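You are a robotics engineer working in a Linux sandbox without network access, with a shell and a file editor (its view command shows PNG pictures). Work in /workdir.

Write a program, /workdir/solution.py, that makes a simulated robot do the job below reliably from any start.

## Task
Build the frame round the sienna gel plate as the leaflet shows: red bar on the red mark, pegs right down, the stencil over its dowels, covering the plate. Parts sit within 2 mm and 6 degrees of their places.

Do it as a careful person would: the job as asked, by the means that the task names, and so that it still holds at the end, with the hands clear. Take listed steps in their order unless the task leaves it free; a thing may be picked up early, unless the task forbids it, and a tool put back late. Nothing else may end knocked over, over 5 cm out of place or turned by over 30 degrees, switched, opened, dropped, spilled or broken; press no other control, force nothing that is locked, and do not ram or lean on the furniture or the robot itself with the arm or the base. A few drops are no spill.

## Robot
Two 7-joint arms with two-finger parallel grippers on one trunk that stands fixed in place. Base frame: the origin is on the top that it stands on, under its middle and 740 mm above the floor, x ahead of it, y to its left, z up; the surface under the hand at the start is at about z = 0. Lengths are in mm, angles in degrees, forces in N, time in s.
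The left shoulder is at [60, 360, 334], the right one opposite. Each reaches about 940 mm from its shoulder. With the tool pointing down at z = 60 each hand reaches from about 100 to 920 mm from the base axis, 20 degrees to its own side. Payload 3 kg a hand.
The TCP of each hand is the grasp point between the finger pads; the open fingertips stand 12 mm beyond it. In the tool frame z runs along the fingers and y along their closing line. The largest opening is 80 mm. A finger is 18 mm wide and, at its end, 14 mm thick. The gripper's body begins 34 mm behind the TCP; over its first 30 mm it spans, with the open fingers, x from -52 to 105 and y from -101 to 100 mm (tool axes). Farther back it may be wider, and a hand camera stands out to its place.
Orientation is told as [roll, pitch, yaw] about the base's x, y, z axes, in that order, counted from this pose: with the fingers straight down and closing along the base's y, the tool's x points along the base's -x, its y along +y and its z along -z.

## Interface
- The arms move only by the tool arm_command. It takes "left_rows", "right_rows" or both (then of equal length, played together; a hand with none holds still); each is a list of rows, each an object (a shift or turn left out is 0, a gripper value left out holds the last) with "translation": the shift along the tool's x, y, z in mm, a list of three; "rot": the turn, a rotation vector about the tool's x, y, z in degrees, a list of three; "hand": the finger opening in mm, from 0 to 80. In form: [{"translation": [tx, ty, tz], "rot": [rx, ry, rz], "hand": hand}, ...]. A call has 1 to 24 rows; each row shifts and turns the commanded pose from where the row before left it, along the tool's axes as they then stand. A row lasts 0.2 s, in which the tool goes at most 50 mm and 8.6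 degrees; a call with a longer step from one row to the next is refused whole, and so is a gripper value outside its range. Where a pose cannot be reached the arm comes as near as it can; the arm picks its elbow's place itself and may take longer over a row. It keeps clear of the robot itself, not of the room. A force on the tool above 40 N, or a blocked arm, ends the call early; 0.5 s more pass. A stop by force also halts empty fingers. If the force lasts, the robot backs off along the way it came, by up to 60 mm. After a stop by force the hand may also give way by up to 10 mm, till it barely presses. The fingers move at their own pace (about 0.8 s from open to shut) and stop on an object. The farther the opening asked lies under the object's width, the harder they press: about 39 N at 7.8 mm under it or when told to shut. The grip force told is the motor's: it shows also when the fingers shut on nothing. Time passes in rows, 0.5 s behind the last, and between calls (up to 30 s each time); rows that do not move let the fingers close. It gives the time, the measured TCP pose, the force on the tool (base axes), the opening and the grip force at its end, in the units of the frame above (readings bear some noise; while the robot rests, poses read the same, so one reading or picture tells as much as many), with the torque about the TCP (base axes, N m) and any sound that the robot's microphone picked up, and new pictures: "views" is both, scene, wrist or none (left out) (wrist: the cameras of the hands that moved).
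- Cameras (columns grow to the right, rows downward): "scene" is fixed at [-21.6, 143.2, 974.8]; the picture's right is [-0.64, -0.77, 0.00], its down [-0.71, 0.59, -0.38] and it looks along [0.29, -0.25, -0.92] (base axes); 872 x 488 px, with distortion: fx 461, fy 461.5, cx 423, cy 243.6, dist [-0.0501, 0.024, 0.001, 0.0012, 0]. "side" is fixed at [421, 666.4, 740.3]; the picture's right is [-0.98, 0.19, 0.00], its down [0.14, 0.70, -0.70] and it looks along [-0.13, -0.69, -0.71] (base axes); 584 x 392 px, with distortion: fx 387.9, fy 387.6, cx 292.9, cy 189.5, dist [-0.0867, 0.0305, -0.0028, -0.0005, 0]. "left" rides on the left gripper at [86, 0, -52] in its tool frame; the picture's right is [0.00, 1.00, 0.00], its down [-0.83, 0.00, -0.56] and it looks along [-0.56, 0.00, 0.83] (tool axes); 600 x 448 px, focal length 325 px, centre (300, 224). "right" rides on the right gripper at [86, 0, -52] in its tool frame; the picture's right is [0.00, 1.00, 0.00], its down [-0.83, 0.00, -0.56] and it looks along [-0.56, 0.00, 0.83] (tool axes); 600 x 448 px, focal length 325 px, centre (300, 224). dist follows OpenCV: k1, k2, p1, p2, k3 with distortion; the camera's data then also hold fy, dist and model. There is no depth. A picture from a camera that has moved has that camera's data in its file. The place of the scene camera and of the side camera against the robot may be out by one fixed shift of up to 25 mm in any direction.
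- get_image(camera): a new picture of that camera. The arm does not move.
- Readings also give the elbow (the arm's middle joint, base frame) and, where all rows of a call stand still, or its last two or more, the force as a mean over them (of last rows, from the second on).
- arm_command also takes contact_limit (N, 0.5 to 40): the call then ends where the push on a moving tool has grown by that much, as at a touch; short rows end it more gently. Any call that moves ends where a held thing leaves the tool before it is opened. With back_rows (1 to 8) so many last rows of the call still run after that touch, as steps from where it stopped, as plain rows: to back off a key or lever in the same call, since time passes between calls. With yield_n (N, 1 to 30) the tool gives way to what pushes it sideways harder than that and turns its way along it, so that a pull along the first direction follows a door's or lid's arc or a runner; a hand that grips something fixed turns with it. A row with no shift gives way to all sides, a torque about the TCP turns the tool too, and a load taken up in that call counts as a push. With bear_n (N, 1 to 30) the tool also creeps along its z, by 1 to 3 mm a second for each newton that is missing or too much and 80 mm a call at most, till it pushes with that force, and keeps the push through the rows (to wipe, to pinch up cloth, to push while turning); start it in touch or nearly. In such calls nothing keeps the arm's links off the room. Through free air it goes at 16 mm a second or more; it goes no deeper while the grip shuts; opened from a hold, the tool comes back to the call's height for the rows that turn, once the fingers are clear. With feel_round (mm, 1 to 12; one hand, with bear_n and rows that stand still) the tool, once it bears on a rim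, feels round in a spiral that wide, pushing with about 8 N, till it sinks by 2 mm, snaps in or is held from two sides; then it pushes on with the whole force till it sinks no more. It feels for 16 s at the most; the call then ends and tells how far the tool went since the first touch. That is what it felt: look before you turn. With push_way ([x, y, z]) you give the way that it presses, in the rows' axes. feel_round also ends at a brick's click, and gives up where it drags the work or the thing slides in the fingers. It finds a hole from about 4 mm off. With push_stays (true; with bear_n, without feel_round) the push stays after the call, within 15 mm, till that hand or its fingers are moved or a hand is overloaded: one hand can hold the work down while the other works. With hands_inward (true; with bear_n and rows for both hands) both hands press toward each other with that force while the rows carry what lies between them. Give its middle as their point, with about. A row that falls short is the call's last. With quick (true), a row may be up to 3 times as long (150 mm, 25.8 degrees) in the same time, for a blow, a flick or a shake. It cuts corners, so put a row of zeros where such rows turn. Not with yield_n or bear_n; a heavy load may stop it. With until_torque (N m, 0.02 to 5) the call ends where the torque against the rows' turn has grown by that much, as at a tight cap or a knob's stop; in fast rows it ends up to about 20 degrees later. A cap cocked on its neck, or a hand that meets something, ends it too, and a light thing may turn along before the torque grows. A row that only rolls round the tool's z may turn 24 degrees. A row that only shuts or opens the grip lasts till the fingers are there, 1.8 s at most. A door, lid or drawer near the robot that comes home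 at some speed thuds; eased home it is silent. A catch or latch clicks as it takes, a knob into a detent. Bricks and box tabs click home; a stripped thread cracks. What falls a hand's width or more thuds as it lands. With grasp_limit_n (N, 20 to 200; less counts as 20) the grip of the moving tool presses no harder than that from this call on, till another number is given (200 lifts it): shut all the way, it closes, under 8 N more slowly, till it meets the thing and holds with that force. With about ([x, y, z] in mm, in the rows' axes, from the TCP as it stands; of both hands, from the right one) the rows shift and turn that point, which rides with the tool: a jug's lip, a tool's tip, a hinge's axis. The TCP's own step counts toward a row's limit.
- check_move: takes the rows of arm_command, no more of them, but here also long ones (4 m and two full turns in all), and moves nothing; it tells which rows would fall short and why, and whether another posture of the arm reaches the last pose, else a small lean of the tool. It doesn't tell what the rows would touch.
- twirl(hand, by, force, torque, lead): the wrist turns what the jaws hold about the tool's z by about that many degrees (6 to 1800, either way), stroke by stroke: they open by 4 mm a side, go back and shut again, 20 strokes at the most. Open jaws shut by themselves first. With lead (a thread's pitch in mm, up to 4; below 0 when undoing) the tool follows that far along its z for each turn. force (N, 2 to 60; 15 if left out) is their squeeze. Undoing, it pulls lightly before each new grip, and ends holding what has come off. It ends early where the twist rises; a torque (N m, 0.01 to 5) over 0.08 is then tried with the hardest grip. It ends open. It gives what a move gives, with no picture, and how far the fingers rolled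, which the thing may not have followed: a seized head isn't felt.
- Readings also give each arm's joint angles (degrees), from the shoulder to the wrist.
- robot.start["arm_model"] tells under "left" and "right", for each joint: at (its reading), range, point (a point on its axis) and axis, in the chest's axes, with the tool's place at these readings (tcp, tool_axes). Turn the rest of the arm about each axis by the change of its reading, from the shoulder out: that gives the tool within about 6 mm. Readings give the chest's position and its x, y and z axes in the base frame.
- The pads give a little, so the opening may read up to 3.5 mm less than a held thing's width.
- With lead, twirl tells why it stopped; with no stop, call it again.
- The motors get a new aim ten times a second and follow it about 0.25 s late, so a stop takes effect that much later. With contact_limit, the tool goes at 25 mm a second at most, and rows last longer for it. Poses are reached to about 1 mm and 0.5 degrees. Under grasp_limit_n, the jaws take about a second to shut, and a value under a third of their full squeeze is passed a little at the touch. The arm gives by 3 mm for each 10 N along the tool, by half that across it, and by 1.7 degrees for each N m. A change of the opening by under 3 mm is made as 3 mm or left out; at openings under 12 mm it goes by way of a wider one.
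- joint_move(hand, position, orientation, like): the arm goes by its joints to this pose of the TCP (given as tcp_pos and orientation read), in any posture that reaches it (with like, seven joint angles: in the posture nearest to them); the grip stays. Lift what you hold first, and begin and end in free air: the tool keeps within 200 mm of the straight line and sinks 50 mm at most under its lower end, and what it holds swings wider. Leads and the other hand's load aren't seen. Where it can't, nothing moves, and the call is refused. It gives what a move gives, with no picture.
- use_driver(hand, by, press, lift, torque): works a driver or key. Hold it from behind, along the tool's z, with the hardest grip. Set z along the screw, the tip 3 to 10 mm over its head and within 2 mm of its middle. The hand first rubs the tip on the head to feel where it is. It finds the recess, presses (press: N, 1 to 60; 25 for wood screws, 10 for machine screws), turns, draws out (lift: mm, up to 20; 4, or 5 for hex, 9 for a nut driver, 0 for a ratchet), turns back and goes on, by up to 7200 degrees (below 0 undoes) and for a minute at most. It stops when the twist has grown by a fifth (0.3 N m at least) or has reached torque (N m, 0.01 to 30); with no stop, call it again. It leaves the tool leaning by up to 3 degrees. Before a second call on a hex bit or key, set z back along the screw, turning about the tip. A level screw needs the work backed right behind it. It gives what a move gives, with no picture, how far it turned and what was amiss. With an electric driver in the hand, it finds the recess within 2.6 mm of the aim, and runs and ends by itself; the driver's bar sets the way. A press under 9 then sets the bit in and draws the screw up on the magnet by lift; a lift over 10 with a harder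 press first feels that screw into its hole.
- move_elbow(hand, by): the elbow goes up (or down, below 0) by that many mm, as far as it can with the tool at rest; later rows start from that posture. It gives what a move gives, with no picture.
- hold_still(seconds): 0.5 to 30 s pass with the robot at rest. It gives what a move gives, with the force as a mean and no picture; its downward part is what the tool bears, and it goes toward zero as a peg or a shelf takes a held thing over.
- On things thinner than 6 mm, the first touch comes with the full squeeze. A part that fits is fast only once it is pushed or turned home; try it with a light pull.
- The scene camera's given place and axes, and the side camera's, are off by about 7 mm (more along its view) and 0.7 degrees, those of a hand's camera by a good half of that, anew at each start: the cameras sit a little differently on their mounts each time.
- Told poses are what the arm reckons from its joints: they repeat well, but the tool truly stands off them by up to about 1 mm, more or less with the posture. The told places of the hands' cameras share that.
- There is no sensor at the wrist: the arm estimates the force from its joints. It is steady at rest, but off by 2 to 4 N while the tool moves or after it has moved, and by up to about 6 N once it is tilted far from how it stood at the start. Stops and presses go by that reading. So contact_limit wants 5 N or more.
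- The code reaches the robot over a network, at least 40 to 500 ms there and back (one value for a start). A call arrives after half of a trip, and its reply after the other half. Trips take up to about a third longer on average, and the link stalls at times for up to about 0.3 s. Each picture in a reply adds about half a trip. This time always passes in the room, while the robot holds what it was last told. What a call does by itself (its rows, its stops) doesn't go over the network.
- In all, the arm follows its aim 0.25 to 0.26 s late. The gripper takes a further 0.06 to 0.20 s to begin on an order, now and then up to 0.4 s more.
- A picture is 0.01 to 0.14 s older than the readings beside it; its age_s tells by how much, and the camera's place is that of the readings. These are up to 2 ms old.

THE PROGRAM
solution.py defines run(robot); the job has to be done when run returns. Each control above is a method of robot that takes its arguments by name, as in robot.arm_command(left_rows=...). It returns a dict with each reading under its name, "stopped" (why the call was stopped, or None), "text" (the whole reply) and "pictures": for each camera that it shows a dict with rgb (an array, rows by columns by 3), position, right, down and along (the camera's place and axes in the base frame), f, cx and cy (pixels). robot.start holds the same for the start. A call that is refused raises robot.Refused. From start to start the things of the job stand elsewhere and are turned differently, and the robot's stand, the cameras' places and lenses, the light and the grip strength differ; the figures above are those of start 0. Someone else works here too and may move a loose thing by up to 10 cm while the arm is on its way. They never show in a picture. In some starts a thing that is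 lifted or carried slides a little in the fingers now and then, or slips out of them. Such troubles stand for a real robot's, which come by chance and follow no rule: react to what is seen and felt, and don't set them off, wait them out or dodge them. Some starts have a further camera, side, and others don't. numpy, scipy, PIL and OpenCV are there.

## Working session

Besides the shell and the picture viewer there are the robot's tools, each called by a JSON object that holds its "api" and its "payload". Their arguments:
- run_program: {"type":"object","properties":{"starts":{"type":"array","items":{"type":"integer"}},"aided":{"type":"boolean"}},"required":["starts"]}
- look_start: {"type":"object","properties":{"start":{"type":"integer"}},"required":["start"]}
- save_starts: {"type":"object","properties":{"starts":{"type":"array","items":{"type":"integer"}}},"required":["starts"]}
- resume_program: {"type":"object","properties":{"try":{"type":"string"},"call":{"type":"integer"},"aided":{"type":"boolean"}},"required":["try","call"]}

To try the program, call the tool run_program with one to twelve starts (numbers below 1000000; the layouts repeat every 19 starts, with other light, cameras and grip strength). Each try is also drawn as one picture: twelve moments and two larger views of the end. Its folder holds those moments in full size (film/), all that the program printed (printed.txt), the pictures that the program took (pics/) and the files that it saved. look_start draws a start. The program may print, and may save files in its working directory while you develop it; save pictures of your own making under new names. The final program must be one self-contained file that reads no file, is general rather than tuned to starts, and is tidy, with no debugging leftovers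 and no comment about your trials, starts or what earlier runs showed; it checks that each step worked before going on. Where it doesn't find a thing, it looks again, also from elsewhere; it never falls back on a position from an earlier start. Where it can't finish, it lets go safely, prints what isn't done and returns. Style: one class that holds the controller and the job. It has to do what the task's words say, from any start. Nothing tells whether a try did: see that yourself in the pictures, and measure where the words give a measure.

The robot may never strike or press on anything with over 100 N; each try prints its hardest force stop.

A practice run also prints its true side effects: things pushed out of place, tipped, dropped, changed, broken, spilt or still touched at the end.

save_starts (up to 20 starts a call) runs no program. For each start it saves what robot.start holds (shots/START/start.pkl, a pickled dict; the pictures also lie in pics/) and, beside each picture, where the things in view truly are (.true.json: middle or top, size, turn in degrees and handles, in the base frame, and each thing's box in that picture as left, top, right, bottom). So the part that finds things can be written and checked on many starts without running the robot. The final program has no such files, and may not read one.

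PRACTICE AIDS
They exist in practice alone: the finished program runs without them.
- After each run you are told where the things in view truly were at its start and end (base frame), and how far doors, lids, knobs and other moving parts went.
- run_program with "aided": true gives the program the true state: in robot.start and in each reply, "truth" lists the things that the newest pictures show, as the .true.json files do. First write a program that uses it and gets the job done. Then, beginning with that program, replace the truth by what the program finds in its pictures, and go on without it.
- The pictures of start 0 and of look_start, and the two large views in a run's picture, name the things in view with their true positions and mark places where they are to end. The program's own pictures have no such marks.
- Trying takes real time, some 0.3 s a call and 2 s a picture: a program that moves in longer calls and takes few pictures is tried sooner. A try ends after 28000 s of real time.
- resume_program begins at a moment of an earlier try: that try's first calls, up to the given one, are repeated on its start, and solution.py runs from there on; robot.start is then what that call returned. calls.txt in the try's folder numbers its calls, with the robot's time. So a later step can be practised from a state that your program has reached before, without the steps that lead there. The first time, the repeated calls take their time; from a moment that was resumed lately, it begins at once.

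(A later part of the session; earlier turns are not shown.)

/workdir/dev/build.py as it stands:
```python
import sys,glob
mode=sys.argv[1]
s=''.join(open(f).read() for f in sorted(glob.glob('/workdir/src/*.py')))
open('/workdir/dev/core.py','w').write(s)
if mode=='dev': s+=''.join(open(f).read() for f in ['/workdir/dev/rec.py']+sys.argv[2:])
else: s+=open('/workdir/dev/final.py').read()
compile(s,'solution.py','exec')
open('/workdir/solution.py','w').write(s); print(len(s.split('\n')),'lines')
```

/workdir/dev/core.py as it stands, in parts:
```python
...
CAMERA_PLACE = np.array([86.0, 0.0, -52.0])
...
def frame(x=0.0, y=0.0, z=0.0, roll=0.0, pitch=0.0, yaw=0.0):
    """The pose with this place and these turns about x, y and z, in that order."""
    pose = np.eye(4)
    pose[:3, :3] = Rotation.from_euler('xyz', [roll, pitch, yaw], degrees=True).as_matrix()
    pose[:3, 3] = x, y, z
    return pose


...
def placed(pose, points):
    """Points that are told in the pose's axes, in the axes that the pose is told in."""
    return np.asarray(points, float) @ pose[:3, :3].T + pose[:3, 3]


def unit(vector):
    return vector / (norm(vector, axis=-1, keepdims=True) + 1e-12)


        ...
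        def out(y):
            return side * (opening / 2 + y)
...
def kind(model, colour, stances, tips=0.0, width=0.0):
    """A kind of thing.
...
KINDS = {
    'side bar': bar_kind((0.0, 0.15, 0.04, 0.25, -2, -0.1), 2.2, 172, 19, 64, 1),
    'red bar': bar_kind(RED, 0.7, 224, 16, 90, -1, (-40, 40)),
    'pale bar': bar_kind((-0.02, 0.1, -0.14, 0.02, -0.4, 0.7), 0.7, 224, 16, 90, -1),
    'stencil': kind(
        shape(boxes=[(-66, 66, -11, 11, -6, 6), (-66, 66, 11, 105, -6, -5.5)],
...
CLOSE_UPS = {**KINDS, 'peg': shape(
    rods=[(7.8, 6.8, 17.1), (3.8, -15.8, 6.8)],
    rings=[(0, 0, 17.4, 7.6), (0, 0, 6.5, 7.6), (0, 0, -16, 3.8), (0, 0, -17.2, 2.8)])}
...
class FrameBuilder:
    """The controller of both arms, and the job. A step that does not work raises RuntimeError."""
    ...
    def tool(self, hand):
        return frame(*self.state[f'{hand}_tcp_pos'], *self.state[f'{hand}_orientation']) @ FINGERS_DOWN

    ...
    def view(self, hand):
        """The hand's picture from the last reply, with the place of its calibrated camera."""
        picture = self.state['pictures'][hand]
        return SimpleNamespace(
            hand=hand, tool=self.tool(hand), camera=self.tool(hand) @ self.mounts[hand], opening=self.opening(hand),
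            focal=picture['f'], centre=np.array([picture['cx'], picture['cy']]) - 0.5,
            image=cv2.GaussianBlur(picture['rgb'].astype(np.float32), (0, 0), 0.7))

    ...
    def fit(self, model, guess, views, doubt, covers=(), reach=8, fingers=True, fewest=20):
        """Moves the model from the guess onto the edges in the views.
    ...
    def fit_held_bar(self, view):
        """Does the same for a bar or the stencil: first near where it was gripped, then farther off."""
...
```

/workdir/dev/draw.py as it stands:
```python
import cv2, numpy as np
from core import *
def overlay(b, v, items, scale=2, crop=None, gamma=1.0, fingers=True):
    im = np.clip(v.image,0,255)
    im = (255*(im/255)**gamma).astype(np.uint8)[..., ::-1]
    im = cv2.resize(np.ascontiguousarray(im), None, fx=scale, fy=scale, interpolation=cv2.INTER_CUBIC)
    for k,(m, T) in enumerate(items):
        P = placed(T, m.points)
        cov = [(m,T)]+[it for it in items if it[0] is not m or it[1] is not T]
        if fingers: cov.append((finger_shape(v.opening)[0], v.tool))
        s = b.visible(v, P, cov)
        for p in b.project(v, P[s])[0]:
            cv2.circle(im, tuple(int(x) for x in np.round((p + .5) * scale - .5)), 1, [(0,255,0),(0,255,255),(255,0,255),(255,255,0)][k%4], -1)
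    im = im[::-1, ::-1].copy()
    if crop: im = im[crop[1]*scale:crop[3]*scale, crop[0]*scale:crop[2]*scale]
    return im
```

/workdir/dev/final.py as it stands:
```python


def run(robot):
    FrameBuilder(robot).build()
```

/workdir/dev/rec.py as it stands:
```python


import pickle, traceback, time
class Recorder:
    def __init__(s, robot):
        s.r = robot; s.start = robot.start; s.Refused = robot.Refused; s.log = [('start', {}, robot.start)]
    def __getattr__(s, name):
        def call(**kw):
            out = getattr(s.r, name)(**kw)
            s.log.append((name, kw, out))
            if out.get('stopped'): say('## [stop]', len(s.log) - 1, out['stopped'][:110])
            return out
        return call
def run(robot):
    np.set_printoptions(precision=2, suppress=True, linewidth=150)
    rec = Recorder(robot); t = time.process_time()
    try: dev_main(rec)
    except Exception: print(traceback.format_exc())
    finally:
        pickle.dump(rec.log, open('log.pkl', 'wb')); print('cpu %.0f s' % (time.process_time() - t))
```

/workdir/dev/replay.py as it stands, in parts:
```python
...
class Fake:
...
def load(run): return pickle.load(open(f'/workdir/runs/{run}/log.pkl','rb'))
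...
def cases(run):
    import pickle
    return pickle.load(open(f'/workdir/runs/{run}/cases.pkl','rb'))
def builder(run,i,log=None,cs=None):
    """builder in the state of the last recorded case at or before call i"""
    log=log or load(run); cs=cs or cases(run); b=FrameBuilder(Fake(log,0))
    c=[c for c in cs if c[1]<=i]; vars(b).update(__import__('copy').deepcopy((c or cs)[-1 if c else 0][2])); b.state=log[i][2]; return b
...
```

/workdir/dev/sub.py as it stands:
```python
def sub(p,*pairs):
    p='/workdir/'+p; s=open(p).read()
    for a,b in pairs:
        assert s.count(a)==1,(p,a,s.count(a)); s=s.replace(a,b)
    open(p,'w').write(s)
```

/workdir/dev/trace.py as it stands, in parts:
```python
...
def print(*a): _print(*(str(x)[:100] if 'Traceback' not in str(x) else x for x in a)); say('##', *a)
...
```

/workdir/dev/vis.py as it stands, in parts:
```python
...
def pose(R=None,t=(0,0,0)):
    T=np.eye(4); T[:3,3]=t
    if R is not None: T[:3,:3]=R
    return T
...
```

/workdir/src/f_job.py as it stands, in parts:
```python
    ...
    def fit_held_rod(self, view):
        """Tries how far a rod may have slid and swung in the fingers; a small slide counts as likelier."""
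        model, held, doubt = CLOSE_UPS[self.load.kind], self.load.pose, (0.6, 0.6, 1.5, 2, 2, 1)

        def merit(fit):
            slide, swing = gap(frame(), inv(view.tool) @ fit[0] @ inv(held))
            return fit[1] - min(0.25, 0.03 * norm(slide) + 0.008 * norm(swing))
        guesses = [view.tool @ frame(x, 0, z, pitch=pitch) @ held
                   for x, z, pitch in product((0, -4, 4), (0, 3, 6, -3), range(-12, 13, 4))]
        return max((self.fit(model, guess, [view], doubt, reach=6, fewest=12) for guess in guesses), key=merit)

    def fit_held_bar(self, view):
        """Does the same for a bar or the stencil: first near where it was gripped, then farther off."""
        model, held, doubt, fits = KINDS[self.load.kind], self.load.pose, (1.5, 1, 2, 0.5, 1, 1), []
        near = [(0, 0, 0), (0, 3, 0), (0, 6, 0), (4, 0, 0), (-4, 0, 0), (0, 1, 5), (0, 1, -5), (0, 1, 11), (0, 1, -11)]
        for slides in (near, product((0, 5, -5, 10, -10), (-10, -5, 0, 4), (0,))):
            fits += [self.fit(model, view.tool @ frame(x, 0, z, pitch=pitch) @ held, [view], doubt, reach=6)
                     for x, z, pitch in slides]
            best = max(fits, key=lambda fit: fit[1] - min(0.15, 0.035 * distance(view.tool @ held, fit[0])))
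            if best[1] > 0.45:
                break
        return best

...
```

View /tmp/m.png

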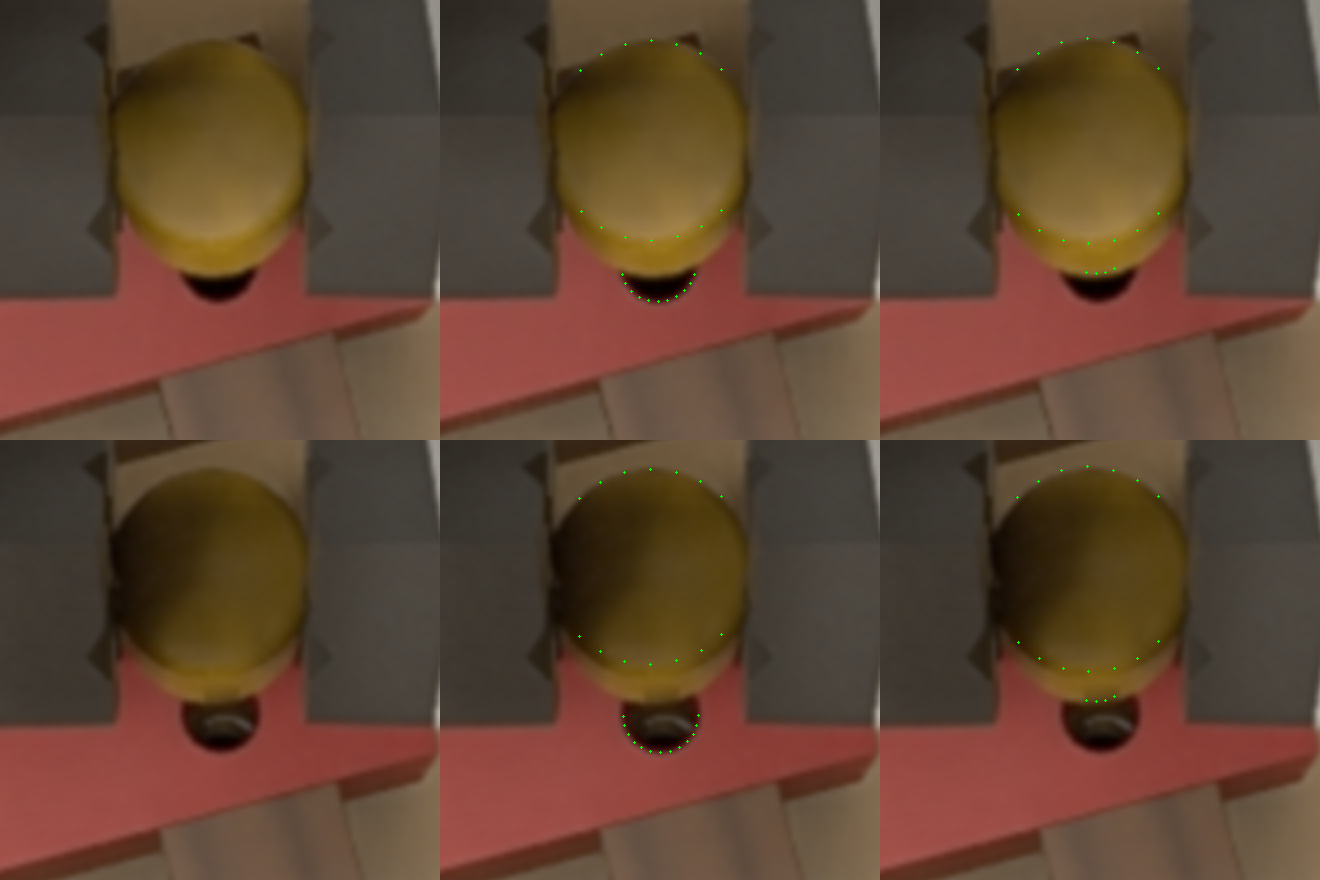

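```bash
cd /workdir; python - <<'E'
import glob,re,collections,numpy as np
R=collections.defaultdict(list)
for f in sorted(glob.glob('runs/0[45]*/trace.txt')):
    if int(f[5:8])<44: continue
    g=None; last=None
    for l in open(f):
        m=re.search(r'grasp: (\w+) w\S+ f\S+ held \(.*\|z (\S+) ',l)
        if m: g=float(m.group(2)); last=None
        m=re.search(r'fit_load: (peg|dowel) held.*ERR\[(.*)\] t(\d+)/(\d+)',l)
        if m and abs(g)<.8: last=(m.group(1),round(g*7),np.hypot(*map(float,m.group(2).split()[:2])),abs(int(m.group(3))-int(m.group(4))))
        m=re.search(r'push_down: short (\S+)',l)
        if m and last: R[last[:2]].append((*last[2:],float(m.group(1))>10)); last=None
for k in sorted(R):
    v=np.array(R[k]); print(k[0],'lean %4.0f'%np.degrees(np.arcsin(k[1]/7)),'n',len(v),'xy err mean %.1f max %.1f'%(v[:,0].mean(),v[:,0].max()),'tilt err max',v[:,1].max(),'rim',int(v[:,2].sum()))
E
cat > dev/t_heldbar.py <<'E'
"""offline: quality of held-bar fits, near the prior and slid lengthwise"""
import sys; sys.path.insert(0,'/workdir/dev')
from replay import *
for run in sys.argv[1:]:
    log=load(run); cs=cases(run); out=[]
    for c in cs:
        if c[0]!='fit_load' or KINDS[c[2]['load'].kind].rods: continue
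        i=c[1]; b=FrameBuilder(Fake(log,0)); vars(b).update(c[2]); b.state=log[i][2]; v=b.view(b.load.hand); m=KINDS[b.load.kind]
        p,q=b.fit_held_bar(v)
        far=max(((b.fit(m,v.tool@b.load.pose@frame(x),[v],(1.5,1,2,.5,1,1),reach=6)[1],x) for x in range(-96,97,6) if abs(x)>8))
        out.append('%s%d %.2f/%.2f@%d'%(b.load.kind[:3],i,q,*far))
    print(run,' | '.join(out),flush=True); del log,cs
E
python dev/t_heldbar.py 057_start149 057_start144 057_start139 057_start155 048_start11{2,3,4,5,6,7,8,9} 051_start12{7,8}
```

```text
dowel lean  -35 n 1 xy err mean 1.0 max 1.0 tilt err max 1.0 rim 0
dowel lean  -25 n 2 xy err mean 0.3 max 0.3 tilt err max 1.0 rim 0
dowel lean  -17 n 6 xy err mean 0.8 max 1.2 tilt err max 2.0 rim 0
dowel lean    0 n 58 xy err mean 0.6 max 1.8 tilt err max 1.0 rim 0
peg lean  -35 n 10 xy err mean 1.0 max 3.0 tilt err max 1.0 rim 1
peg lean  -25 n 1 xy err mean 1.2 max 1.2 tilt err max 0.0 rim 0
peg lean  -17 n 12 xy err mean 1.0 max 2.0 tilt err max 1.0 rim 0
peg lean    0 n 108 xy err mean 1.0 max 4.9 tilt err max 19.0 rim 7
peg lean   17 n 11 xy err mean 1.0 max 3.0 tilt err max 6.0 rim 1
peg lean   35 n 2 xy err mean 0.5 max 0.7 tilt err max 1.0 rim 0
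057_start149 sid34 0.62/0.40@-66 | sid55 0.35/0.74@-30 | sid125 0.72/0.47@30 | red146 0.81/0.59@78 | pal170 0.84/0.92@-42 | ste546 0.79/0.61@-78
057_start144 sid32 0.68/0.47@-66 | sid55 0.68/0.43@-66 | red96 0.80/0.59@-78 | pal121 0.93/0.94@18 | ste400 0.73/0.63@78
057_start139 sid32 0.70/0.48@-60 | sid55 0.65/0.44@-72 | red78 0.80/0.59@-78 | pal116 0.84/0.86@-12 | pal118 0.85/0.86@-12 | ste361 0.73/0.63@78
057_start155 sid32 0.60/0.42@-72 | sid77 0.66/0.46@-66 | red100 0.79/0.56@-78 | pal125 0.94/0.95@24 | ste376 0.76/0.54@-78
048_start112 sid34 0.68/0.41@-66 | sid57 0.70/0.47@-72 | red77 0.80/0.58@78 | pal104 0.88/0.92@18 | ste373 0.79/0.62@78
048_start113 sid32 0.64/0.44@-72 | sid55 0.64/0.45@-72 | red75 0.85/0.56@78 | red77 0.84/0.58@78 | pal104 0.94/0.94@12 | ste426 0.77/0.62@78
048_start114 sid32 0.68/0.44@-72 | sid55 0.68/0.47@-72 | red78 0.82/0.56@-78 | pal103 0.87/0.93@30 | ste378 0.70/0.62@78
048_start115 sid34 0.69/0.38@-72 | sid57 0.65/0.39@-72 | red77 0.83/0.59@84 | pal104 0.94/0.94@12 | ste363 0.83/0.61@-78
048_start116 sid45 0.60/0.43@-66 | sid68 0.64/0.43@-66 | red91 0.79/0.54@-78 | pal116 0.94/0.93@12 | ste361 0.80/0.59@78
048_start117 sid32 0.74/0.39@30 | sid55 0.64/0.42@-66 | red78 0.82/0.58@-84 | pal103 0.95/0.94@12 | ste347 0.79/0.62@78
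048_start118 sid32 0.60/0.44@-72 | sid55 0.63/0.40@54 | red76 0.82/0.55@78 | pal139 0.93/0.94@36 | ste401 0.74/0.50@-84
048_start119 sid32 0.58/0.43@-54 | sid55 0.65/0.41@-66 | red97 0.81/0.57@78 | pal124 0.95/0.95@12 | ste386 0.77/0.51@-84
051_start127 sid82 0.62/0.46@-66 | sid127 0.66/0.43@-66 | red172 0.77/0.56@78 | pal218 0.94/0.94@24 | ste922 0.78/0.59@-84
051_start128 sid56 0.62/0.43@-66 | sid117 0.66/0.44@-66 | red156 0.66/0.54@78 | pal342 0.69/0.94@30
```

```bash
cd /workdir && python - <<'E'
import sys; sys.path.insert(0,'dev')
from sub import sub
sub('src/f_job.py',
('''        """Tries how far a rod may have slid and swung in the fingers; a small slide counts as likelier."""
        model, held, doubt = CLOSE_UPS[self.load.kind], self.load.pose, (0.6, 0.6, 1.5, 2, 2, 1)
''','''        """Tries how far a rod may have slid and swung in the fingers; a small slide counts as likelier.

        Seen end on, it hides its own tip and shows no swing."""
        model, held, doubt = CLOSE_UPS[self.load.kind], self.load.pose, (0.6, 0.6, 1.5, 2, 2, 1)
        end_on = unit(placed(inv(held), CAMERA_PLACE))[2] > 0.94
'''),
("product((0, -4, 4), (0, 3, 6, -3), range(-12, 13, 4))]","product((0, -4, 4), (0, 3, 6, -3), (0,) if end_on else range(-12, 13, 4))]"),
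("""        for slides in (near, product((0, 5, -5, 10, -10), (-10, -5, 0, 4), (0,))):
""","""        wide = product((0, 5, -5, 10, -10), (-10, -5, 0, 4), (0,))
        for slides in (near, wide, product(range(-90, 91, 6), (0,), (0,))):
"""))
E
python dev/build.py dev dev/trace.py; awk 'length>120' src/*.py; python - <<'E'
import sys; sys.path.insert(0,'/workdir/dev')
from replay import *
for run,calls in (('057_start149',(55,348)),('044_start73',(275,)),('046_start111',(274,)),('042_start54',(288,))):
    log=load(run); cs=cases(run)
    for i in calls:
        b=builder(run,i,log,cs); v=b.view(b.load.hand); k=b.load.kind
        p,q=(b.fit_held_rod if k=='peg' else b.fit_held_bar)(v)
        t=min((t for t in log[i][2]['truth'] if k.split()[0] in t['name']),key=lambda t:norm(np.array(t['centre'])-p[:3,3]))
        print(run,i,k,'q%.2f'%q,p[:3,3]-t['centre'],'tilt %.0f'%np.degrees(np.arccos(p[2,2])),t['tilt'],unit(placed(inv(b.load.pose),CAMERA_PLACE))[2])
    del log,cs
E
```

```text
1570 lines
057_start149 55 side bar q0.74 [ 0.35  0.01 -1.02] tilt 0 0 0.6093455866702541
057_start149 348 peg q0.68 [-0.79  0.67 -0.35] tilt 1 0 0.9660165204429704
044_start73 275 peg q0.77 [ 0.06 -0.39 -1.2 ] tilt 1 1 0.9629421387970472
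046_start111 274 peg q0.68 [-0.3   0.62  0.25] tilt 1 0 0.9643102929044258
042_start54 288 peg q0.72 [-0.75  0.01  0.36] tilt 0 1 0.9630406335097104
```

```bash
cd /workdir && python dev/build.py final && cp solution.py dev/final_062.py && awk 'length>120' solution.py | wc -l && wc -l solution.py && python -c "import ast;ast.parse(open('solution.py').read())" && diff dev/final_055.py solution.py; grep -n "open(\|trace\|truth\|imwrite\|np.save\|pickle" solution.py
```

```text
1496 lines
0
1495 solution.py
1047c1047,1049
<         """Tries how far a rod may have slid and swung in the fingers; a small slide counts as likelier."""
---
>         """Tries how far a rod may have slid and swung in the fingers; a small slide counts as likelier.
> 
>         Seen end on, it hides its own tip and shows no swing."""
1048a1051
>         end_on = unit(placed(inv(held), CAMERA_PLACE))[2] > 0.94
1054c1057
<                    for x, z, pitch in product((0, -4, 4), (0, 3, 6, -3), range(-12, 13, 4))]
---
>                    for x, z, pitch in product((0, -4, 4), (0, 3, 6, -3), (0,) if end_on else range(-12, 13, 4))]
1061c1064,1065
<         for slides in (near, product((0, 5, -5, 10, -10), (-10, -5, 0, 4), (0,))):
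---
>         wide = product((0, 5, -5, 10, -10), (-10, -5, 0, 4), (0,))
>         for slides in (near, wide, product(range(-90, 91, 6), (0,), (0,))):
1297c1301
<             if short < 1.2:
---
>             if short < 5:
```

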